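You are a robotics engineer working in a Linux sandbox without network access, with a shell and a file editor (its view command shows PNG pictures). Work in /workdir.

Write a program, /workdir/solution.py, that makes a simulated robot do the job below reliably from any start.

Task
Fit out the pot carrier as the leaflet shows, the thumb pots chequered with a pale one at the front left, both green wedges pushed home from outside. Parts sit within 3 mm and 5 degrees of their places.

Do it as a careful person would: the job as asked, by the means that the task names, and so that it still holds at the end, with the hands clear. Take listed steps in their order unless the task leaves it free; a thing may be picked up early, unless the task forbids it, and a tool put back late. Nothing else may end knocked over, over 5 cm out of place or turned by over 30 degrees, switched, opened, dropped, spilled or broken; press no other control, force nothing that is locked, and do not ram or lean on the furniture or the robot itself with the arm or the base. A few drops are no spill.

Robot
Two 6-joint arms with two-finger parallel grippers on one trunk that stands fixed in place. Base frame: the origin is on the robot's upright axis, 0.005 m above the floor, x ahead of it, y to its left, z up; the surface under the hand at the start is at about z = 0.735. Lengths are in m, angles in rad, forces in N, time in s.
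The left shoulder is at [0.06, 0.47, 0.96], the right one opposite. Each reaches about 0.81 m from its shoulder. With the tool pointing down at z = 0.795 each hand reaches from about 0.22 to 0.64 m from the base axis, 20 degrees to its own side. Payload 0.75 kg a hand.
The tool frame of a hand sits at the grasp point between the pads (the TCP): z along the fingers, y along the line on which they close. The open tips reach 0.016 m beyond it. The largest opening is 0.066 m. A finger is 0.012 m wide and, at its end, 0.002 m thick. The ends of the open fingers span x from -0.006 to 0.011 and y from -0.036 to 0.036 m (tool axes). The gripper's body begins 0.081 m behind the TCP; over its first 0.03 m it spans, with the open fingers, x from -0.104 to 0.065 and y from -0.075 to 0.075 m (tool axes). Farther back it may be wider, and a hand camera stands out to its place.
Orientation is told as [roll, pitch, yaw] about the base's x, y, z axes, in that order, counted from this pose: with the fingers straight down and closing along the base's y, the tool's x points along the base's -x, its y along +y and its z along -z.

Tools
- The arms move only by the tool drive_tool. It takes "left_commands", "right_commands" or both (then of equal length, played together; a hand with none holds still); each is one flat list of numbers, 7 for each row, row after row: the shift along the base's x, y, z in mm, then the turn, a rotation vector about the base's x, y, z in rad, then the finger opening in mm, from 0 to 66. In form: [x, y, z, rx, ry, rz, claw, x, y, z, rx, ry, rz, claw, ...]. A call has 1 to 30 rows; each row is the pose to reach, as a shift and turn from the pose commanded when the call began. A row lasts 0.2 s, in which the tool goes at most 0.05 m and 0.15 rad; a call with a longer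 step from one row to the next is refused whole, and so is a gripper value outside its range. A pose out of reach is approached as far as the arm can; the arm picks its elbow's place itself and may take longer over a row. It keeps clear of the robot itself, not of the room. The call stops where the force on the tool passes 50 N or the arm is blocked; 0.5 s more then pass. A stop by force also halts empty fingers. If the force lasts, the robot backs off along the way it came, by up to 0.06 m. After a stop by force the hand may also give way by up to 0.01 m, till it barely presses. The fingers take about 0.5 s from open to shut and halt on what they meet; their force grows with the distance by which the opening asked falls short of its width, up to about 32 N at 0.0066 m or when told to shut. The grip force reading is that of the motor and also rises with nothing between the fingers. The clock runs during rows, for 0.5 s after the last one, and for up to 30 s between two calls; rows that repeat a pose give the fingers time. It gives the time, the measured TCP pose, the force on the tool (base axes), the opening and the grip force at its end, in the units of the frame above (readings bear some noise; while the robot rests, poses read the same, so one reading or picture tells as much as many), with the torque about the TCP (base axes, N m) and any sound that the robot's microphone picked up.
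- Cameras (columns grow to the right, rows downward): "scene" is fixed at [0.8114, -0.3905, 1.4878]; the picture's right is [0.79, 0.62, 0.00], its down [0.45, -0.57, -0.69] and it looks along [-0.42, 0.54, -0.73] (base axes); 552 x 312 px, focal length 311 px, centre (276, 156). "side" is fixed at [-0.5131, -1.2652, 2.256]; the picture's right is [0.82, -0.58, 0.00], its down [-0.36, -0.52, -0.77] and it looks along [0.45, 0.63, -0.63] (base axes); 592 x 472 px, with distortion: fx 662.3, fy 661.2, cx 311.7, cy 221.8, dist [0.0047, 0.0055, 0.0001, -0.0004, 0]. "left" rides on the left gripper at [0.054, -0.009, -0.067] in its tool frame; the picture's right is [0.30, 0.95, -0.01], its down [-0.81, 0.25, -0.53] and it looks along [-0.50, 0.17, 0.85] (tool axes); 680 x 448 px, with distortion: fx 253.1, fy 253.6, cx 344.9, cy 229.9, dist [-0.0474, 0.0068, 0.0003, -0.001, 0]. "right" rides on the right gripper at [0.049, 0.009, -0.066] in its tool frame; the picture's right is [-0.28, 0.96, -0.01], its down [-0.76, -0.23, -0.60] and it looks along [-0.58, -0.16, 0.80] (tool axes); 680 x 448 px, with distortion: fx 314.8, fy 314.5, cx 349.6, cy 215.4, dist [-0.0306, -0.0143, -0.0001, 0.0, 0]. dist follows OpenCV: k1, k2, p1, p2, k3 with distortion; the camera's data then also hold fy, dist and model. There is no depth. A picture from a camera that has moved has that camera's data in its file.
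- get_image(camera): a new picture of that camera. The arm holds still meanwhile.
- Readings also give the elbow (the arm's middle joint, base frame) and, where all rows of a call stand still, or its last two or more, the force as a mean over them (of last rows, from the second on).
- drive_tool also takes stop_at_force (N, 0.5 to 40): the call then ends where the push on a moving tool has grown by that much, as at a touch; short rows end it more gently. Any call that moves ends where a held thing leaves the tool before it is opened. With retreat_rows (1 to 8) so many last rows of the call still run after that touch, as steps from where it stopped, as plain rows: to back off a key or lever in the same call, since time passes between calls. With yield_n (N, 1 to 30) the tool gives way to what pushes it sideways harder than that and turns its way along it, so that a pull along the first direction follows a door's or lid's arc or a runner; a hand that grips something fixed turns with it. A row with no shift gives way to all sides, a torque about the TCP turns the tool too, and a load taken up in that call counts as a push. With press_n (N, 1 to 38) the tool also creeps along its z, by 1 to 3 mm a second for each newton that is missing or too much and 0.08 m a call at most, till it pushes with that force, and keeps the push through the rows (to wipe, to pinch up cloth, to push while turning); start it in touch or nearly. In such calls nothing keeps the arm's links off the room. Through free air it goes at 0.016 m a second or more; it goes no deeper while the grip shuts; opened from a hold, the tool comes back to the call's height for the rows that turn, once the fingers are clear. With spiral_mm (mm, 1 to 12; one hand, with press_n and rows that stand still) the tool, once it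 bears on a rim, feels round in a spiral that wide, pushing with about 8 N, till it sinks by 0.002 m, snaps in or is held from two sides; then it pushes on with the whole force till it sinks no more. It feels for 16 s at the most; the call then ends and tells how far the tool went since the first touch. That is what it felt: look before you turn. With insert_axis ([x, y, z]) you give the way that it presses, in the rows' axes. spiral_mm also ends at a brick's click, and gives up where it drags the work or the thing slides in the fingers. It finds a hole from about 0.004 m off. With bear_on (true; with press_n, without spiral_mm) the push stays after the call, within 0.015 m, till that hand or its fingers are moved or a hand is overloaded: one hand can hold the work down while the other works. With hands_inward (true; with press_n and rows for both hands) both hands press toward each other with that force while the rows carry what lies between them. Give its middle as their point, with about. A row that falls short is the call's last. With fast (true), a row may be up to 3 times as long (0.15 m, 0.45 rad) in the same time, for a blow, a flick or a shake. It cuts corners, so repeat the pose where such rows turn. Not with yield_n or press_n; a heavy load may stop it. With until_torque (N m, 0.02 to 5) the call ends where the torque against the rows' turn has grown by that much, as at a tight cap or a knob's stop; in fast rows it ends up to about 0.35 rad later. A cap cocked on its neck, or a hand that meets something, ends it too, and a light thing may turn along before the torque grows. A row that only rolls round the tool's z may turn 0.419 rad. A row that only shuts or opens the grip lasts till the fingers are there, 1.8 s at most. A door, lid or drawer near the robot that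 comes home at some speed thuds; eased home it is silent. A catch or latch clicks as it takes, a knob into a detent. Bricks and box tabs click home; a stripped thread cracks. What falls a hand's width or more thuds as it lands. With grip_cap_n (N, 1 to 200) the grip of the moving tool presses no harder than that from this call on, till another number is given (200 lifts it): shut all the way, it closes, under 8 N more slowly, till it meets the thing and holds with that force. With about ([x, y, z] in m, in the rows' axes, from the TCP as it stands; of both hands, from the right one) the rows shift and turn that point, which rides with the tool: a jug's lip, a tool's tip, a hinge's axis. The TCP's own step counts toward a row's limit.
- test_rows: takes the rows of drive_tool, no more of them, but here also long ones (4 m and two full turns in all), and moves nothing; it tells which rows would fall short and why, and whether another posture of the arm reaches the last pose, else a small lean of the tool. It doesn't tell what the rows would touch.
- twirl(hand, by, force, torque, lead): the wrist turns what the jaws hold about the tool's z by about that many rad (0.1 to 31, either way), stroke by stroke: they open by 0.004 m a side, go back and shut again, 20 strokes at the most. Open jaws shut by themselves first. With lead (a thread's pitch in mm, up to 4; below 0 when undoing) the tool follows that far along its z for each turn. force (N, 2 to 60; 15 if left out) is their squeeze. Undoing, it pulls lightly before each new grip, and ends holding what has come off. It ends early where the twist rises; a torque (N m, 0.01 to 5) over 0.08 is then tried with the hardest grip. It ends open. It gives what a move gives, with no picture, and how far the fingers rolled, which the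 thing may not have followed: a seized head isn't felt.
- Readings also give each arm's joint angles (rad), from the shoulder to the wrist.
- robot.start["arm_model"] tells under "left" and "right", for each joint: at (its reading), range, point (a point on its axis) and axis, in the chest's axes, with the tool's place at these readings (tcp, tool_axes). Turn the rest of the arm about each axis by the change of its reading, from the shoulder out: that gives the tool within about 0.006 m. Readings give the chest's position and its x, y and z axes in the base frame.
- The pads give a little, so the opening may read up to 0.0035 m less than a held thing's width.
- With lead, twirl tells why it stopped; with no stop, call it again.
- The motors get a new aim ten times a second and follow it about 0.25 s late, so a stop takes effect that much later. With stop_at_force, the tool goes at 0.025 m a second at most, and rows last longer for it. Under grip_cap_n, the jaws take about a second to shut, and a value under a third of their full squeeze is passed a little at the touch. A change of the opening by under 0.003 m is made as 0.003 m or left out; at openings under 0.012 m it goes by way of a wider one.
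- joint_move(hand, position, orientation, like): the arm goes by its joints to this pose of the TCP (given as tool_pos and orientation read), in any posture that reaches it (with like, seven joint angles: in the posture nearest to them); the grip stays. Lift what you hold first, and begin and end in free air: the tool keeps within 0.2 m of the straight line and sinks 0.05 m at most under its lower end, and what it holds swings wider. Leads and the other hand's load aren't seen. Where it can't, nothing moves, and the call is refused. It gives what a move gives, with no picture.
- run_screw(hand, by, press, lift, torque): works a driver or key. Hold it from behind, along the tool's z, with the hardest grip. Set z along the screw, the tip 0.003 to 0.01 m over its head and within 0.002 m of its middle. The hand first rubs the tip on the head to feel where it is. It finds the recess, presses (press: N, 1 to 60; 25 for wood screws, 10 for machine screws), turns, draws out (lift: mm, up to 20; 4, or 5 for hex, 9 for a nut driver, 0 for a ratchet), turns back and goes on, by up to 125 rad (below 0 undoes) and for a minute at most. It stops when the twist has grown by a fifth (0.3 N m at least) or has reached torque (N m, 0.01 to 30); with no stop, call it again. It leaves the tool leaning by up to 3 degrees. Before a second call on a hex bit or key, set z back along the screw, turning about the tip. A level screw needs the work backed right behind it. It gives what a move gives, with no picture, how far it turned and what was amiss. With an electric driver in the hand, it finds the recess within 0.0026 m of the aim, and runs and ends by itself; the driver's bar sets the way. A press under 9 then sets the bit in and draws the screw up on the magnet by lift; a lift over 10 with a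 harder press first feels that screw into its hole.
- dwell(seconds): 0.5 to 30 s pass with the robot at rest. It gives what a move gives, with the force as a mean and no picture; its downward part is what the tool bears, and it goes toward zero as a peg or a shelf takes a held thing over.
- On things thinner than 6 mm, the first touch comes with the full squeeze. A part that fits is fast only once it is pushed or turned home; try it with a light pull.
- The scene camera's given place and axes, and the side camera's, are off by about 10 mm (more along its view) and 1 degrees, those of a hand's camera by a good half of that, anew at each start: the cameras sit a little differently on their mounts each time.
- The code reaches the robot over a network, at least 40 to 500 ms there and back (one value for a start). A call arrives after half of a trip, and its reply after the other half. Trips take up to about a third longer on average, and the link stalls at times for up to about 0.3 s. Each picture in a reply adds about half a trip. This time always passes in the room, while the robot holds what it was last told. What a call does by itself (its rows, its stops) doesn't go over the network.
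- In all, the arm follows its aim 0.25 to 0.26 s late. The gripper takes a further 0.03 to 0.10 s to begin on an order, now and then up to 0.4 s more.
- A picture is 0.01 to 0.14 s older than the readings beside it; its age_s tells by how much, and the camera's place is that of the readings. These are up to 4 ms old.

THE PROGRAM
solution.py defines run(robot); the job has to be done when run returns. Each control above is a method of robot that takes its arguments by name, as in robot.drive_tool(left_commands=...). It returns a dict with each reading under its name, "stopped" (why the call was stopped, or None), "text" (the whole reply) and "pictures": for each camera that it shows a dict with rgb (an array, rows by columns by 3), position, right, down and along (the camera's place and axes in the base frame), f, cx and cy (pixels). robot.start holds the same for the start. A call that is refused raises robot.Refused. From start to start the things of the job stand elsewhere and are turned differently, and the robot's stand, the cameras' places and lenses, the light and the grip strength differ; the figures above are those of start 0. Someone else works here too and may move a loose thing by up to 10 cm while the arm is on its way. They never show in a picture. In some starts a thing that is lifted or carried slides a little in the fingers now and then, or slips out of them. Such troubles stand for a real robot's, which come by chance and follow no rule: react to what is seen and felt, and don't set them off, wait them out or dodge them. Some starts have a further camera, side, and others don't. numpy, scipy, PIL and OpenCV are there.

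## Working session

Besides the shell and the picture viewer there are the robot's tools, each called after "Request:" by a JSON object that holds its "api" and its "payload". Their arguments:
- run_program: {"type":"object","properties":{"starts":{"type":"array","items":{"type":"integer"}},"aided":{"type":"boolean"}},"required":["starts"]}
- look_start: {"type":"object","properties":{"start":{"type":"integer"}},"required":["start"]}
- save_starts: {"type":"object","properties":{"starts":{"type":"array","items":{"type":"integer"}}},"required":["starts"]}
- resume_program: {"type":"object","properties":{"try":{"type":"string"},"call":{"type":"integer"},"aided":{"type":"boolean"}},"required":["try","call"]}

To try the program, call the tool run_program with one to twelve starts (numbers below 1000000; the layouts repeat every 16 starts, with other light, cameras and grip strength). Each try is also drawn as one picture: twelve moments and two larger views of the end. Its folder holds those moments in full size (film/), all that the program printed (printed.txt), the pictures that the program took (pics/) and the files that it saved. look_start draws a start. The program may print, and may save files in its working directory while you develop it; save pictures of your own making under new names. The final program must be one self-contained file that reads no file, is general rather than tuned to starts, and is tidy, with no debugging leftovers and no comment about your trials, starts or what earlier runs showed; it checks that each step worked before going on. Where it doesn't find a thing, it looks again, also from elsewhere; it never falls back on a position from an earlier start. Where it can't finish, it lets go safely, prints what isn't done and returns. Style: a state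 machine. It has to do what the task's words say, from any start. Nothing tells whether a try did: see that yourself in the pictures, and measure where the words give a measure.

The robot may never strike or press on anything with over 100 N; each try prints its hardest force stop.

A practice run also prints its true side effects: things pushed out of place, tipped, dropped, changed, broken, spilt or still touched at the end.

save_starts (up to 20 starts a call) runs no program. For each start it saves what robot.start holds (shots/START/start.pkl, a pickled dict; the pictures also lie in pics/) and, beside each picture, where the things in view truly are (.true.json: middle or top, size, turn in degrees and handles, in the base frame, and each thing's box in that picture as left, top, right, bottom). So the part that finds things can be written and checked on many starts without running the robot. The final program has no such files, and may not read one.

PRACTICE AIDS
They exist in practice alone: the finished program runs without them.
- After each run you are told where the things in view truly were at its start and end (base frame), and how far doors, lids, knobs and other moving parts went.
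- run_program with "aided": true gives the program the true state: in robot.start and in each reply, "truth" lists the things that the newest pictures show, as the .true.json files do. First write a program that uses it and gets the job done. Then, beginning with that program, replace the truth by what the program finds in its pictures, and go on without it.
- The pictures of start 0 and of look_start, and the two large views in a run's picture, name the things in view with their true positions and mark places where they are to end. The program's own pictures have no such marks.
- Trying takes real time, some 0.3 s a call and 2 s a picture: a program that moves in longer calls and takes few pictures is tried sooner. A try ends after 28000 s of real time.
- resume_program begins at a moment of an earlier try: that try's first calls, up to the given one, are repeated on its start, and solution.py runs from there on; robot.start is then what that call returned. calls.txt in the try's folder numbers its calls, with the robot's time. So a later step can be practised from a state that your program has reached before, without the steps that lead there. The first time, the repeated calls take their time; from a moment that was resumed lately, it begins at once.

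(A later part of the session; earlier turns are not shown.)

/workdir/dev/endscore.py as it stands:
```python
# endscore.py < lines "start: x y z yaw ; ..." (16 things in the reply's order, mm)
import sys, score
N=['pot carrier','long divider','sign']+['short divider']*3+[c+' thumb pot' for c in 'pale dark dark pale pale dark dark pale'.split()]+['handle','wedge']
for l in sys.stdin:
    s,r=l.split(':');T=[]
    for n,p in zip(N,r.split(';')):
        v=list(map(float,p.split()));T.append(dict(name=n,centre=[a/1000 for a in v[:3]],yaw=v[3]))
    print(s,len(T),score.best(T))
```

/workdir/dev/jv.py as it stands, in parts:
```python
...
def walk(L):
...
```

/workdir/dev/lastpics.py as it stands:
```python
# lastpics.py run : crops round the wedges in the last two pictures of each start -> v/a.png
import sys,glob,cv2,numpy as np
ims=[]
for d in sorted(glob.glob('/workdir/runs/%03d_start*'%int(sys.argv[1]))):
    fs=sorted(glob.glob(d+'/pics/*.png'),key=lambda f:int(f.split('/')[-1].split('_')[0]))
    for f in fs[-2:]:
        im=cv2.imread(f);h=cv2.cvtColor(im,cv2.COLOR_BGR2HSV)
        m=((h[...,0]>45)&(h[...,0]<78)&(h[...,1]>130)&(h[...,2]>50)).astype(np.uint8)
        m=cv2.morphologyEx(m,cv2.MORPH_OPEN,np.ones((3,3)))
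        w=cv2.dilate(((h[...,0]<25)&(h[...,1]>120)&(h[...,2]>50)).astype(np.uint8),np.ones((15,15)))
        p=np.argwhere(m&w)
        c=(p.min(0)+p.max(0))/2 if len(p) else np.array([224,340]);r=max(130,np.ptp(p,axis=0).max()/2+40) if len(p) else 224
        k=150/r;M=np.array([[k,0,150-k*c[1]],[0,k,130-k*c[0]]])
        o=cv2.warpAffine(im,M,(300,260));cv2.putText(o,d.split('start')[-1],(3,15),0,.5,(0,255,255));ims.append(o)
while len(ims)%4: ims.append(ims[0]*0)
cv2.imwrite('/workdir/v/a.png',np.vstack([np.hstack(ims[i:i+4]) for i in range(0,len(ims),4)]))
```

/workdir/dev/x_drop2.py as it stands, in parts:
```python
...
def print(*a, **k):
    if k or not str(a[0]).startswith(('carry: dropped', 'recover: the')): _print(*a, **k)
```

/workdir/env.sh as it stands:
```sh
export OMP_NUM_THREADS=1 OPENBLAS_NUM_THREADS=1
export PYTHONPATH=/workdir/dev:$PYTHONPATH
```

Request:
{"api": "run_program", "payload": {"starts": [264,265,266,267,268,269,270,271]}}

```text
start 264: the program ran to its end; ended at 1579 s after 945 calls; force stops 0; side effects: none; picture: runs/054_start264/film.png
truly, at the start (base frame, m): pot carrier middle [0.469, 0.159, 0.818], turned -103.0 degrees; long divider middle [0.439, 0.376, 0.761], turned -1.0 degrees; black sign middle [0.275, 0.447, 0.773], turned -91.0 degrees; short divider middle [0.297, 0.511, 0.757], turned -79.0 degrees; short divider middle [0.581, 0.536, 0.757], turned 153.0 degrees; short divider middle [0.559, 0.459, 0.757], turned 91.0 degrees; pale thumb pot middle [0.311, -0.073, 0.776], turned 138.0 degrees; dark thumb pot middle [0.627, -0.067, 0.776], turned -65.0 degrees; dark thumb pot middle [0.378, -0.032, 0.776], turned -77.0 degrees; pale thumb pot middle [0.46, -0.138, 0.776], turned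 109.0 degrees; pale thumb pot middle [0.461, -0.05, 0.776], turned -115.0 degrees; dark thumb pot middle [0.394, -0.147, 0.776], turned -89.0 degrees; dark thumb pot middle [0.558, -0.171, 0.776], turned 4.0 degrees; pale thumb pot middle [0.274, -0.139, 0.776], turned -104.0 degrees; carrier handle middle [0.364, 0.185, 0.748], turned -104.0 degrees; locking wedge middle [0.303, 0.294, 0.747], turned 153.0 degrees
truly, at the end (base frame, m): pot carrier middle [0.465, 0.134, 0.818], turned -102.0 degrees; long divider middle [0.47, 0.133, 0.765], turned -102.0 degrees; black sign middle [0.402, 0.147, 0.777], turned -102.0 degrees; short divider middle [0.483, 0.191, 0.765], turned 168.0 degrees; short divider middle [0.457, 0.073, 0.765], turned -12.0 degrees; short divider middle [0.47, 0.132, 0.765], turned -12.0 degrees; pale thumb pot middle [0.46, 0.227, 0.783], turned -103.0 degrees; dark thumb pot middle [0.421, 0.05, 0.783], turned -103.0 degrees; dark thumb pot middle [0.447, 0.169, 0.783], turned -102.0 degrees; pale thumb pot middle [0.434, 0.11, 0.783], turned -102.0 degrees; pale thumb pot middle [0.48, 0.037, 0.783], turned 78.0 degrees; dark thumb pot middle [0.519, 0.214, 0.783], turned 78.0 degrees; dark thumb pot middle [0.493, 0.097, 0.783], turned 78.0 degrees; pale thumb pot middle [0.506, 0.156, 0.783], turned 78.0 degrees; carrier handle middle [0.47, 0.134, 0.87], turned 78.0 degrees; locking wedge middle [0.498, 0.261, 0.88], turned -103.0 degrees
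feed: the wedge won't go in
The pot carrier is fitted out.

start 265: the program ran to its end; ended at 1654 s after 924 calls; force stops 0; side effects: none; picture: runs/054_start265/film.png
truly, at the start (base frame, m): pot carrier middle [0.506, 0.103, 0.815], turned -89.0 degrees; long divider middle [0.646, 0.45, 0.756], turned 76.0 degrees; black sign middle [0.346, 0.428, 0.772], turned -95.0 degrees; short divider middle [0.612, 0.252, 0.756], turned -77.0 degrees; short divider middle [0.442, 0.471, 0.756], turned -112.0 degrees; short divider middle [0.524, 0.422, 0.756], turned 94.0 degrees; pale thumb pot middle [0.343, -0.118, 0.774], turned -105.0 degrees; dark thumb pot middle [0.641, -0.016, 0.774], turned -103.0 degrees; dark thumb pot middle [0.414, -0.083, 0.774], turned -118.0 degrees; pale thumb pot middle [0.402, -0.174, 0.774], turned 76.0 degrees; pale thumb pot middle [0.523, -0.07, 0.774], turned 43.0 degrees; dark thumb pot middle [0.51, -0.147, 0.774], turned -85.0 degrees; dark thumb pot middle [0.312, 0.011, 0.774], turned -149.0 degrees; pale thumb pot middle [0.631, -0.136, 0.774], turned -109.0 degrees; carrier handle middle [0.405, 0.149, 0.748], turned 88.0 degrees; locking wedge middle [0.347, 0.279, 0.746], turned 111.0 degrees
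truly, at the end (base frame, m): pot carrier middle [0.503, 0.123, 0.815], turned -88.0 degrees; long divider middle [0.508, 0.122, 0.763], turned -88.0 degrees; black sign middle [0.443, 0.12, 0.775], turned 92.0 degrees; short divider middle [0.507, 0.18, 0.763], turned 2.0 degrees; short divider middle [0.508, 0.122, 0.763], turned 2.0 degrees; short divider middle [0.51, 0.065, 0.763], turned 2.0 degrees; pale thumb pot middle [0.477, 0.207, 0.781], turned 92.0 degrees; dark thumb pot middle [0.482, 0.036, 0.781], turned -88.0 degrees; dark thumb pot middle [0.479, 0.151, 0.781], turned -88.0 degrees; pale thumb pot middle [0.537, 0.151, 0.781], turned -88.0 degrees; pale thumb pot middle [0.538, 0.037, 0.781], turned -89.0 degrees; dark thumb pot middle [0.537, 0.093, 0.781], turned -88.0 degrees; dark thumb pot middle [0.534, 0.209, 0.781], turned 92.0 degrees; pale thumb pot middle [0.478, 0.093, 0.781], turned -86.0 degrees; carrier handle middle [0.508, 0.123, 0.863], turned 92.0 degrees; locking wedge middle [0.511, -0.002, 0.873], turned 91.0 degrees
The pot carrier is fitted out.

start 266: the program ran to its end; ended at 1554 s after 954 calls; force stops 0; side effects: none; picture: runs/054_start266/film.png
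truly, at the start (base frame, m): pot carrier middle [0.489, 0.146, 0.826], turned -85.0 degrees; long divider middle [0.425, 0.364, 0.768], turned 2.0 degrees; black sign middle [0.258, 0.428, 0.78], turned -88.0 degrees; short divider middle [0.429, 0.487, 0.764], turned -81.0 degrees; short divider middle [0.29, 0.561, 0.764], turned 34.0 degrees; short divider middle [0.539, 0.303, 0.764], turned 175.0 degrees; pale thumb pot middle [0.446, -0.215, 0.783], turned -73.0 degrees; dark thumb pot middle [0.319, -0.152, 0.783], turned -69.0 degrees; dark thumb pot middle [0.524, -0.035, 0.783], turned 6.0 degrees; pale thumb pot middle [0.345, -0.087, 0.783], turned -131.0 degrees; pale thumb pot middle [0.445, -0.073, 0.783], turned -69.0 degrees; dark thumb pot middle [0.274, -0.075, 0.783], turned -99.0 degrees; dark thumb pot middle [0.407, -0.137, 0.783], turned -125.0 degrees; pale thumb pot middle [0.634, -0.118, 0.783], turned -45.0 degrees; carrier handle middle [0.323, 0.157, 0.755], turned -86.0 degrees; locking wedge middle [0.264, 0.176, 0.753], turned -121.0 degrees
truly, at the end (base frame, m): pot carrier middle [0.496, 0.137, 0.826], turned -85.0 degrees; long divider middle [0.501, 0.138, 0.772], turned -85.0 degrees; black sign middle [0.431, 0.132, 0.784], turned -85.0 degrees; short divider middle [0.501, 0.137, 0.772], turned 5.0 degrees; short divider middle [0.495, 0.198, 0.772], turned 5.0 degrees; short divider middle [0.506, 0.077, 0.772], turned 5.0 degrees; pale thumb pot middle [0.529, 0.171, 0.791], turned 95.0 degrees; dark thumb pot middle [0.533, 0.109, 0.791], turned -85.0 degrees; dark thumb pot middle [0.478, 0.042, 0.791], turned -85.0 degrees; pale thumb pot middle [0.463, 0.226, 0.791], turned -85.0 degrees; pale thumb pot middle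 [0.473, 0.105, 0.791], turned -86.0 degrees; dark thumb pot middle [0.524, 0.231, 0.791], turned 95.0 degrees; dark thumb pot middle [0.467, 0.165, 0.791], turned -86.0 degrees; pale thumb pot middle [0.54, 0.048, 0.791], turned -85.0 degrees; carrier handle middle [0.501, 0.138, 0.878], turned 95.0 degrees; locking wedge middle [0.513, 0.006, 0.889], turned 94.0 degrees
grip: the pot has moved
approach: the pot is no longer where it was
The pot carrier is fitted out.

start 267: the program ran to its end; ended at 1344 s after 882 calls; force stops 0; side effects: none; picture: runs/054_start267/film.png
truly, at the start (base frame, m): pot carrier middle [0.474, 0.259, 0.828], turned -79.0 degrees; long divider middle [0.416, 0.452, 0.768], turned 6.0 degrees; black sign middle [0.245, 0.502, 0.781], turned -84.0 degrees; short divider middle [0.411, 0.497, 0.768], turned 6.0 degrees; short divider middle [0.578, 0.322, 0.764], turned 104.0 degrees; short divider middle [0.336, 0.616, 0.764], turned -4.0 degrees; pale thumb pot middle [0.544, 0.064, 0.784], turned -27.0 degrees; dark thumb pot middle [0.574, -0.083, 0.784], turned -61.0 degrees; dark thumb pot middle [0.304, -0.049, 0.784], turned -99.0 degrees; pale thumb pot middle [0.424, -0.129, 0.784], turned 177.0 degrees; pale thumb pot middle [0.471, 0.058, 0.784], turned -67.0 degrees; dark thumb pot middle [0.289, 0.102, 0.784], turned -88.0 degrees; dark thumb pot middle [0.39, -0.006, 0.784], turned -63.0 degrees; pale thumb pot middle [0.465, -0.032, 0.784], turned 68.0 degrees; carrier handle middle [0.352, 0.249, 0.755], turned -87.0 degrees; locking wedge middle [0.288, 0.216, 0.754], turned -165.0 degrees
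truly, at the end (base frame, m): pot carrier middle [0.471, 0.258, 0.828], turned -78.0 degrees; long divider middle [0.475, 0.259, 0.772], turned -78.0 degrees; black sign middle [0.406, 0.244, 0.785], turned -78.0 degrees; short divider middle [0.475, 0.259, 0.772], turned 12.0 degrees; short divider middle [0.464, 0.319, 0.772], turned 12.0 degrees; short divider middle [0.487, 0.198, 0.772], turned -168.0 degrees; pale thumb pot middle [0.525, 0.173, 0.792], turned -78.0 degrees; dark thumb pot middle [0.463, 0.161, 0.792], turned -78.0 degrees; dark thumb pot middle [0.487, 0.356, 0.792], turned 102.0 degrees; pale thumb pot middle [0.451, 0.222, 0.792], turned -79.0 degrees; pale thumb pot middle [0.427, 0.345, 0.792], turned -78.0 degrees; dark thumb pot middle [0.439, 0.283, 0.792], turned -78.0 degrees; dark thumb pot middle [0.513, 0.235, 0.792], turned -78.0 degrees; pale thumb pot middle [0.5, 0.296, 0.792], turned 102.0 degrees; carrier handle middle [0.476, 0.259, 0.88], turned 101.0 degrees; locking wedge middle [0.502, 0.127, 0.891], turned 102.0 degrees
enter: the wedge has slid in the fingers
The pot carrier is fitted out.

start 268: the program ran to its end; ended at 1140 s after 680 calls; force stops 0; side effects: none; picture: runs/054_start268/film.png
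truly, at the start (base frame, m): pot carrier middle [0.451, 0.201, 0.827], turned -80.0 degrees; long divider middle [0.429, 0.41, 0.768], turned -1.0 degrees; black sign middle [0.266, 0.482, 0.781], turned -91.0 degrees; short divider middle [0.548, 0.467, 0.764], turned 138.0 degrees; short divider middle [0.32, 0.605, 0.764], turned 155.0 degrees; short divider middle [0.433, 0.545, 0.768], turned -1.0 degrees; pale thumb pot middle [0.44, -0.147, 0.784], turned -76.0 degrees; dark thumb pot middle [0.303, -0.026, 0.784], turned -147.0 degrees; dark thumb pot middle [0.448, 0.007, 0.784], turned -108.0 degrees; pale thumb pot middle [0.369, -0.02, 0.784], turned -81.0 degrees; pale thumb pot middle [0.376, -0.117, 0.784], turned 66.0 degrees; dark thumb pot middle [0.535, -0.048, 0.784], turned -103.0 degrees; dark thumb pot middle [0.664, -0.114, 0.784], turned -105.0 degrees; pale thumb pot middle [0.282, -0.139, 0.784], turned -161.0 degrees; carrier handle middle [0.325, 0.219, 0.755], turned -93.0 degrees; locking wedge middle [0.251, 0.282, 0.754], turned 68.0 degrees
truly, at the end (base frame, m): pot carrier middle [0.45, 0.198, 0.827], turned -80.0 degrees; long divider middle [0.455, 0.198, 0.772], turned -80.0 degrees; black sign middle [0.386, 0.186, 0.785], turned 100.0 degrees; short divider middle [0.455, 0.198, 0.772], turned -170.0 degrees; short divider middle [0.465, 0.137, 0.772], turned 10.0 degrees; short divider middle [0.444, 0.259, 0.772], turned 10.0 degrees; pale thumb pot middle [0.502, 0.112, 0.791], turned 100.0 degrees; dark thumb pot middle [0.47, 0.294, 0.791], turned 99.0 degrees; dark thumb pot middle [0.419, 0.224, 0.791], turned 100.0 degrees; pale thumb pot middle [0.408, 0.284, 0.791], turned 100.0 degrees; pale thumb pot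 middle [0.428, 0.163, 0.791], turned 100.0 degrees; dark thumb pot middle [0.491, 0.173, 0.791], turned 100.0 degrees; dark thumb pot middle [0.439, 0.101, 0.791], turned -80.0 degrees; pale thumb pot middle [0.48, 0.234, 0.791], turned -80.0 degrees; carrier handle middle [0.454, 0.198, 0.88], turned -80.0 degrees; locking wedge middle [0.477, 0.067, 0.89], turned 100.0 degrees
The pot carrier is fitted out.

start 269: the program ran to its end; ended at 1755 s after 864 calls; force stops 0; side effects: none; picture: runs/054_start269/film.png
truly, at the start (base frame, m): pot carrier middle [0.442, 0.177, 0.823], turned -90.0 degrees; long divider middle [0.44, 0.575, 0.761], turned 8.0 degrees; black sign middle [0.273, 0.483, 0.777], turned -94.0 degrees; short divider middle [0.287, 0.319, 0.761], turned -98.0 degrees; short divider middle [0.577, 0.341, 0.761], turned 107.0 degrees; short divider middle [0.442, 0.538, 0.765], turned -4.0 degrees; pale thumb pot middle [0.326, -0.1, 0.78], turned -6.0 degrees; dark thumb pot middle [0.265, -0.158, 0.78], turned -100.0 degrees; dark thumb pot middle [0.286, -0.044, 0.78], turned -75.0 degrees; pale thumb pot middle [0.356, -0.017, 0.78], turned -100.0 degrees; pale thumb pot middle [0.441, -0.055, 0.78], turned 15.0 degrees; dark thumb pot middle [0.569, 0.013, 0.78], turned -118.0 degrees; dark thumb pot middle [0.54, -0.133, 0.78], turned -80.0 degrees; pale thumb pot middle [0.515, -0.065, 0.78], turned -78.0 degrees; carrier handle middle [0.328, 0.212, 0.752], turned -93.0 degrees; locking wedge middle [0.269, 0.219, 0.751], turned -120.0 degrees
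truly, at the end (base frame, m): pot carrier middle [0.441, 0.177, 0.823], turned -91.0 degrees; long divider middle [0.445, 0.176, 0.769], turned -91.0 degrees; black sign middle [0.376, 0.178, 0.781], turned 89.0 degrees; short divider middle [0.444, 0.116, 0.769], turned 180.0 degrees; short divider middle [0.446, 0.237, 0.769], turned -1.0 degrees; short divider middle [0.446, 0.176, 0.769], turned -1.0 degrees; pale thumb pot middle [0.477, 0.207, 0.787], turned 89.0 degrees; dark thumb pot middle [0.416, 0.207, 0.787], turned -91.0 degrees; dark thumb pot middle [0.477, 0.267, 0.787], turned 89.0 degrees; pale thumb pot middle [0.417, 0.267, 0.787], turned 89.0 degrees; pale thumb pot middle [0.414, 0.147, 0.787], turned 90.0 degrees; dark thumb pot middle [0.414, 0.085, 0.787], turned 89.0 degrees; dark thumb pot middle [0.476, 0.145, 0.787], turned -91.0 degrees; pale thumb pot middle [0.473, 0.085, 0.787], turned -92.0 degrees; carrier handle middle [0.446, 0.176, 0.874], turned -91.0 degrees; locking wedge middle [0.444, 0.046, 0.884], turned 89.0 degrees
grip: the pot has moved
approach: the pot is no longer where it was
carry: the left arm was stopped on its way
recover: the handle is not in the fingers
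lift: the handle is not in the fingers
enter: the wedge has slid in the fingers
The pot carrier is fitted out.

start 270: the program ran to its end; ended at 1130 s after 679 calls; force stops 0; side effects: none; picture: runs/054_start270/film.png
truly, at the start (base frame, m): pot carrier middle [0.506, 0.183, 0.82], turned -80.0 degrees; long divider middle [0.435, 0.436, 0.762], turned 4.0 degrees; black sign middle [0.266, 0.493, 0.774], turned -86.0 degrees; short divider middle [0.575, 0.44, 0.758], turned 88.0 degrees; short divider middle [0.574, 0.571, 0.758], turned 64.0 degrees; short divider middle [0.374, 0.597, 0.758], turned -126.0 degrees; pale thumb pot middle [0.424, 0.03, 0.777], turned -60.0 degrees; dark thumb pot middle [0.302, 0.068, 0.777], turned 114.0 degrees; dark thumb pot middle [0.647, -0.009, 0.777], turned -95.0 degrees; pale thumb pot middle [0.572, -0.137, 0.777], turned -93.0 degrees; pale thumb pot middle [0.425, -0.076, 0.777], turned -73.0 degrees; dark thumb pot middle [0.491, -0.061, 0.777], turned -109.0 degrees; dark thumb pot middle [0.314, -0.116, 0.777], turned -77.0 degrees; pale thumb pot middle [0.501, 0.0, 0.777], turned -102.0 degrees; carrier handle middle [0.359, 0.227, 0.749], turned -86.0 degrees; locking wedge middle [0.293, 0.253, 0.748], turned -154.0 degrees
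truly, at the end (base frame, m): pot carrier middle [0.505, 0.182, 0.82], turned -80.0 degrees; long divider middle [0.51, 0.183, 0.766], turned -80.0 degrees; black sign middle [0.442, 0.17, 0.778], turned 101.0 degrees; short divider middle [0.51, 0.182, 0.766], turned 10.0 degrees; short divider middle [0.499, 0.242, 0.766], turned 10.0 degrees; short divider middle [0.52, 0.123, 0.766], turned -170.0 degrees; pale thumb pot middle [0.464, 0.266, 0.784], turned 100.0 degrees; dark thumb pot middle [0.474, 0.208, 0.784], turned 100.0 degrees; dark thumb pot middle [0.497, 0.087, 0.784], turned -80.0 degrees; pale thumb pot middle [0.556, 0.099, 0.784], turned -80.0 degrees; pale thumb pot middle [0.534, 0.218, 0.784], turned 101.0 degrees; dark thumb pot middle [0.545, 0.158, 0.784], turned -80.0 degrees; dark thumb pot middle [0.523, 0.277, 0.784], turned 101.0 degrees; pale thumb pot middle [0.486, 0.147, 0.784], turned -80.0 degrees; carrier handle middle [0.51, 0.183, 0.871], turned -80.0 degrees; locking wedge middle [0.532, 0.054, 0.881], turned 100.0 degrees
approach: the pot is no longer where it was
grip: the fingers don't get round the pot
The pot carrier is fitted out.

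start 271: the program ran to its end; ended at 1391 s after 831 calls; force stops 0; side effects: none; picture: runs/054_start271/film.png
truly, at the start (base frame, m): pot carrier middle [0.452, 0.135, 0.816], turned -94.0 degrees; long divider middle [0.574, 0.419, 0.757], turned -110.0 degrees; black sign middle [0.305, 0.464, 0.773], turned -96.0 degrees; short divider middle [0.566, 0.122, 0.757], turned -93.0 degrees; short divider middle [0.266, 0.255, 0.757], turned -100.0 degrees; short divider middle [0.352, 0.571, 0.757], turned 128.0 degrees; pale thumb pot middle [0.261, -0.087, 0.775], turned -114.0 degrees; dark thumb pot middle [0.422, -0.135, 0.775], turned -149.0 degrees; dark thumb pot middle [0.398, -0.075, 0.775], turned -152.0 degrees; pale thumb pot middle [0.336, -0.154, 0.775], turned -95.0 degrees; pale thumb pot middle [0.474, -0.054, 0.775], turned -111.0 degrees; dark thumb pot middle [0.245, 0.005, 0.775], turned -96.0 degrees; dark thumb pot middle [0.533, -0.159, 0.775], turned -87.0 degrees; pale thumb pot middle [0.589, -0.079, 0.775], turned 64.0 degrees; carrier handle middle [0.338, 0.17, 0.749], turned -94.0 degrees; locking wedge middle [0.299, 0.19, 0.747], turned -74.0 degrees
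truly, at the end (base frame, m): pot carrier middle [0.448, 0.135, 0.816], turned -97.0 degrees; long divider middle [0.453, 0.134, 0.764], turned 83.0 degrees; black sign middle [0.388, 0.142, 0.776], turned 84.0 degrees; short divider middle [0.446, 0.077, 0.764], turned -7.0 degrees; short divider middle [0.453, 0.134, 0.764], turned -7.0 degrees; short divider middle [0.46, 0.191, 0.764], turned -7.0 degrees; pale thumb pot middle [0.434, 0.223, 0.782], turned 84.0 degrees; dark thumb pot middle [0.429, 0.166, 0.782], turned 83.0 degrees; dark thumb pot middle [0.415, 0.052, 0.782], turned 83.0 degrees; pale thumb pot middle [0.484, 0.159, 0.782], turned 84.0 degrees; pale thumb pot middle [0.421, 0.109, 0.782], turned -98.0 degrees; dark thumb pot middle [0.491, 0.217, 0.782], turned 83.0 degrees; dark thumb pot middle [0.478, 0.102, 0.782], turned 83.0 degrees; pale thumb pot middle [0.472, 0.046, 0.782], turned 82.0 degrees; carrier handle middle [0.453, 0.135, 0.865], turned -97.0 degrees; locking wedge middle [0.468, 0.259, 0.874], turned -97.0 degrees
enter: the wedge has slid in the fingers
The pot carrier is fitted out.
```

```bash
cd /workdir && . ./env.sh; cmp solution.py dev/sol_053.py; python3 dev/lastpics.py 54; cd dev; python3 endscore.py <<'E'
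264: 465 134 818 -102;470 133 765 -102;402 147 777 -102;483 191 765 168;457 73 765 -12;470 132 765 -12;460 227 783 -103;421 50 783 -103;447 169 783 -102;434 110 783 -102;480 37 783 78;519 214 783 78;493 97 783 78;506 156 783 78;470 134 870 78;498 261 880 -103
265: 503 123 815 -88;508 122 763 -88;443 120 775 92;507 180 763 2;508 122 763 2;510 65 763 2;477 207 781 92;482 36 781 -88;479 151 781 -88;537 151 781 -88;538 37 781 -89;537 93 781 -88;534 209 781 92;478 93 781 -86;508 123 863 92;511 -2 873 91
266: 496 137 826 -85;501 138 772 -85;431 132 784 -85;501 137 772 5;495 198 772 5;506 77 772 5;529 171 791 95;533 109 791 -85;478 42 791 -85;463 226 791 -85;473 105 791 -86;524 231 791 95;467 165 791 -86;540 48 791 -85;501 138 878 95;513 6 889 94
267: 471 258 828 -78;475 259 772 -78;406 244 785 -78;475 259 772 12;464 319 772 12;487 198 772 -168;525 173 792 -78;463 161 792 -78;487 356 792 102;451 222 792 -79;427 345 792 -78;439 283 792 -78;513 235 792 -78;500 296 792 102;476 259 880 101;502 127 891 102
268: 450 198 827 -80;455 198 772 -80;386 186 785 100;455 198 772 -170;465 137 772 10;444 259 772 10;502 112 791 100;470 294 791 99;419 224 791 100;408 284 791 100;428 163 791 100;491 173 791 100;439 101 791 -80;480 234 791 -80;454 198 880 -80;477 67 890 100
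269: 441 177 823 -91;445 176 769 -91;376 178 781 89;444 116 769 180;446 237 769 -1;446 176 769 -1;477 207 787 89;416 207 787 -91;477 267 787 89;417 267 787 89;414 147 787 90;414 85 787 89;476 145 787 -91;473 85 787 -92;446 176 874 -91;444 46 884 89
270: 505 182 820 -80;510 183 766 -80;442 170 778 101;510 182 766 10;499 242 766 10;520 123 766 -170;464 266 784 100;474 208 784 100;497 87 784 -80;556 99 784 -80;534 218 784 101;545 158 784 -80;523 277 784 101;486 147 784 -80;510 183 871 -80;532 54 881 100
271: 448 135 816 -97;453 134 764 83;388 142 776 84;446 77 764 -7;453 134 764 -7;460 191 764 -7;434 223 782 84;429 166 782 83;415 52 782 83;484 159 782 84;421 109 782 -98;491 217 782 83;478 102 782 83;472 46 782 82;453 135 865 -97;468 259 874 -97
E
```

```text
264 16 lo 1.2/0 sh 1.4/0 si 1.4/0 ha 1.8/0 we 2.1/1 pa 1.1/1 da 1.1/1
265 16 lo 0.9/0 sh 0.9/0 si 1.2/0 ha 0.6/0 we 1.3/1 pa 1.9/2 da 1.9/0
266 16 lo 1.2/0 sh 1.1/0 si 0.9/0 ha 0.7/0 we 1.4/1 pa 1.6/1 da 1.8/1
267 16 lo 0.7/0 sh 1.3/0 si 1.0/0 ha 0.8/1 we 0.7/0 pa 1.2/1 da 1.3/0
268 16 lo 0.8/0 sh 0.8/0 si 0.8/0 ha 1.0/0 we 0.5/0 pa 1.6/0 da 1.5/1
269 16 lo 1.0/0 sh 0.9/1 si 1.1/0 ha 0.7/0 we 0.7/0 pa 1.4/1 da 1.2/0
270 16 lo 0.9/0 sh 0.8/0 si 0.5/1 ha 0.8/0 we 0.8/0 pa 0.9/1 da 1.3/1
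271 16 lo 0.7/0 sh 1.0/0 si 0.6/1 ha 0.7/0 we 1.9/0 pa 1.0/1 da 1.5/0
```

View /workdir/v/a.png

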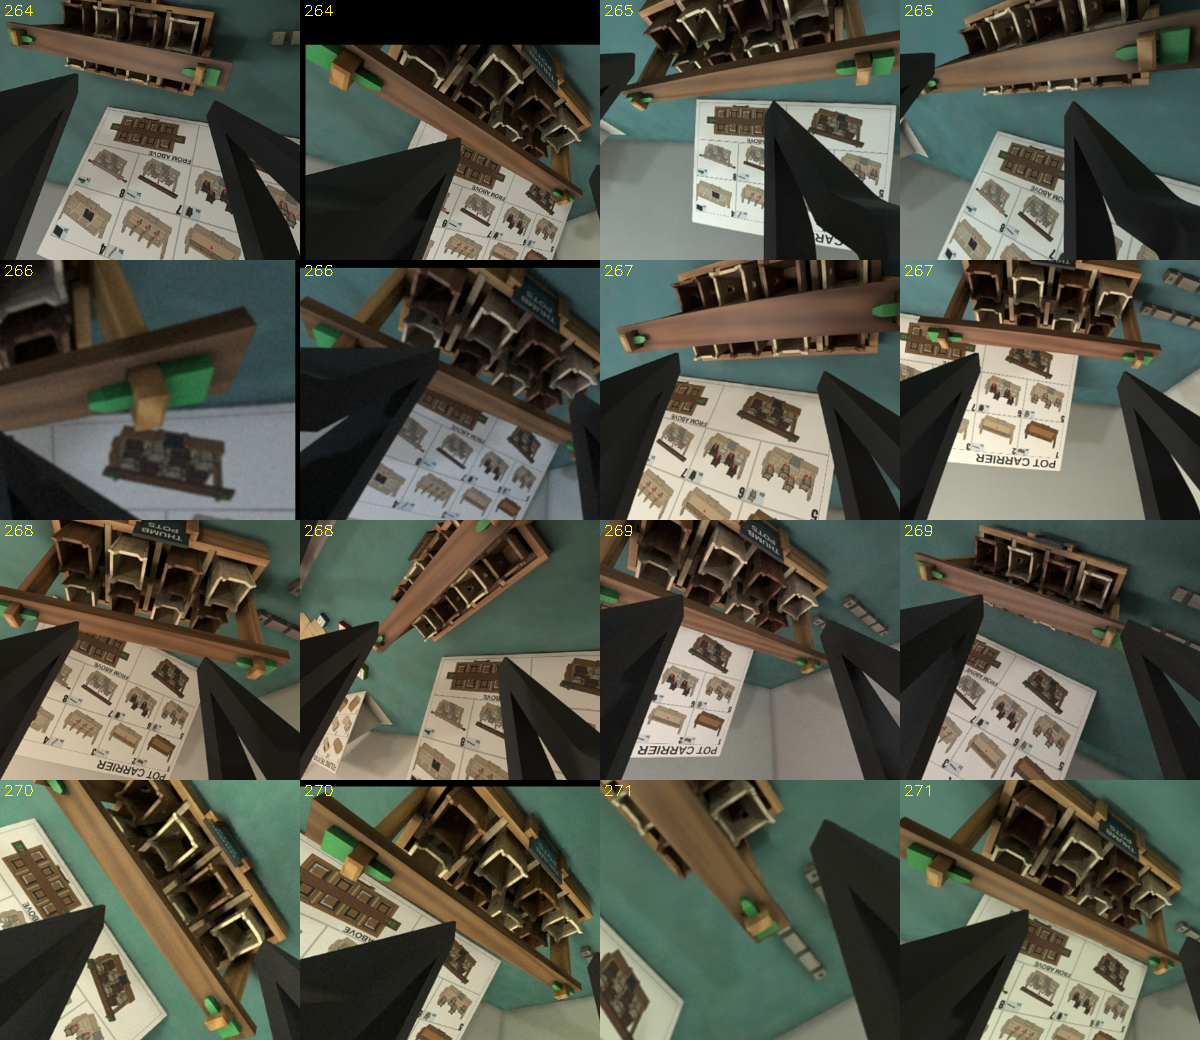

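```bash
cd /workdir && . ./env.sh && grep -n "open(\|pickle\|truth\|print(\|import " solution.py | grep -v "_open(\|ease_open" ; grep -n "#" solution.py | grep -v "# -----" ; python3 - <<'E'
import ast,re,collections
s=open('solution.py').read();t=ast.parse(s)
words=collections.Counter(re.findall(r'[A-Za-z_]\w*',s))
names=[n.name for n in ast.walk(t) if isinstance(n,(ast.FunctionDef,ast.ClassDef))]
names+=[n.id for n in ast.walk(t) if isinstance(n,ast.Name) and isinstance(n.ctx,ast.Store)]
names+=[n.attr for n in ast.walk(t) if isinstance(n,ast.Attribute) and isinstance(n.ctx,ast.Store)]
print('used once:',sorted({n for n in names if words[n]==1}))
E
grep -c . runs/053_start262/calls.txt; grep -v "drive_tool$\|get_image$" runs/05[34]_start*/calls.txt | head
```

```text
8:import collections
9:import contextlib
10:import copy
11:import enum
12:import functools
13:import itertools
15:import cv2
16:import numpy as np
17:from scipy import ndimage
18:from scipy.spatial import ConvexHull
19:from scipy.spatial.transform import Rotation
2500:            print("Not done:", ", ".join(undone) or "everything, as the carrier wasn't found")
2502:            print("The pot carrier is fitted out.")
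2505:        print(f"{state.value}: {trouble}")
2768:            print(f"There is no way left to fit the {seat.name}.")
2789:            print("A part is nowhere to be seen.")
331:SIGN = np.array(box(-29.9, 29.9, -1.6, 1.6, 0.35, SIGN_HIGH))  # as its rounded edges make it look
1922:SELF_GUARD = 0.021  # about as near as the robot lets a hand come to its trunk
2555:        error[2] = max(0, error[2])  # it can't truly be lower than its seat
used once: []
939
```

```bash
cd /workdir && cmp solution.py dev/sol_053.py && echo same && python3 -c "import ast;ast.parse(open('solution.py').read());print('parses')" && wc -l solution.py && grep -nE "open\(|pickle|imwrite|truth|\.save\(|np\.load" solution.py | head; grep -nE "^(import|from) " solution.py
```

```text
same
parses
3117 solution.py
1153:        on_table = self.scene.ground.in_the_open(spots, 0.025 + self.breadth / 2)
1405:    def in_the_open(self, spots, margin):
1720:    def ease_open(self, opening):
2663:            arm.ease_open(min(OPEN, width + 0.006))
8:import collections
9:import contextlib
10:import copy
11:import enum
12:import functools
13:import itertools
15:import cv2
16:import numpy as np
17:from scipy import ndimage
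18:from scipy.spatial import ConvexHull
19:from scipy.spatial.transform import Rotation
```

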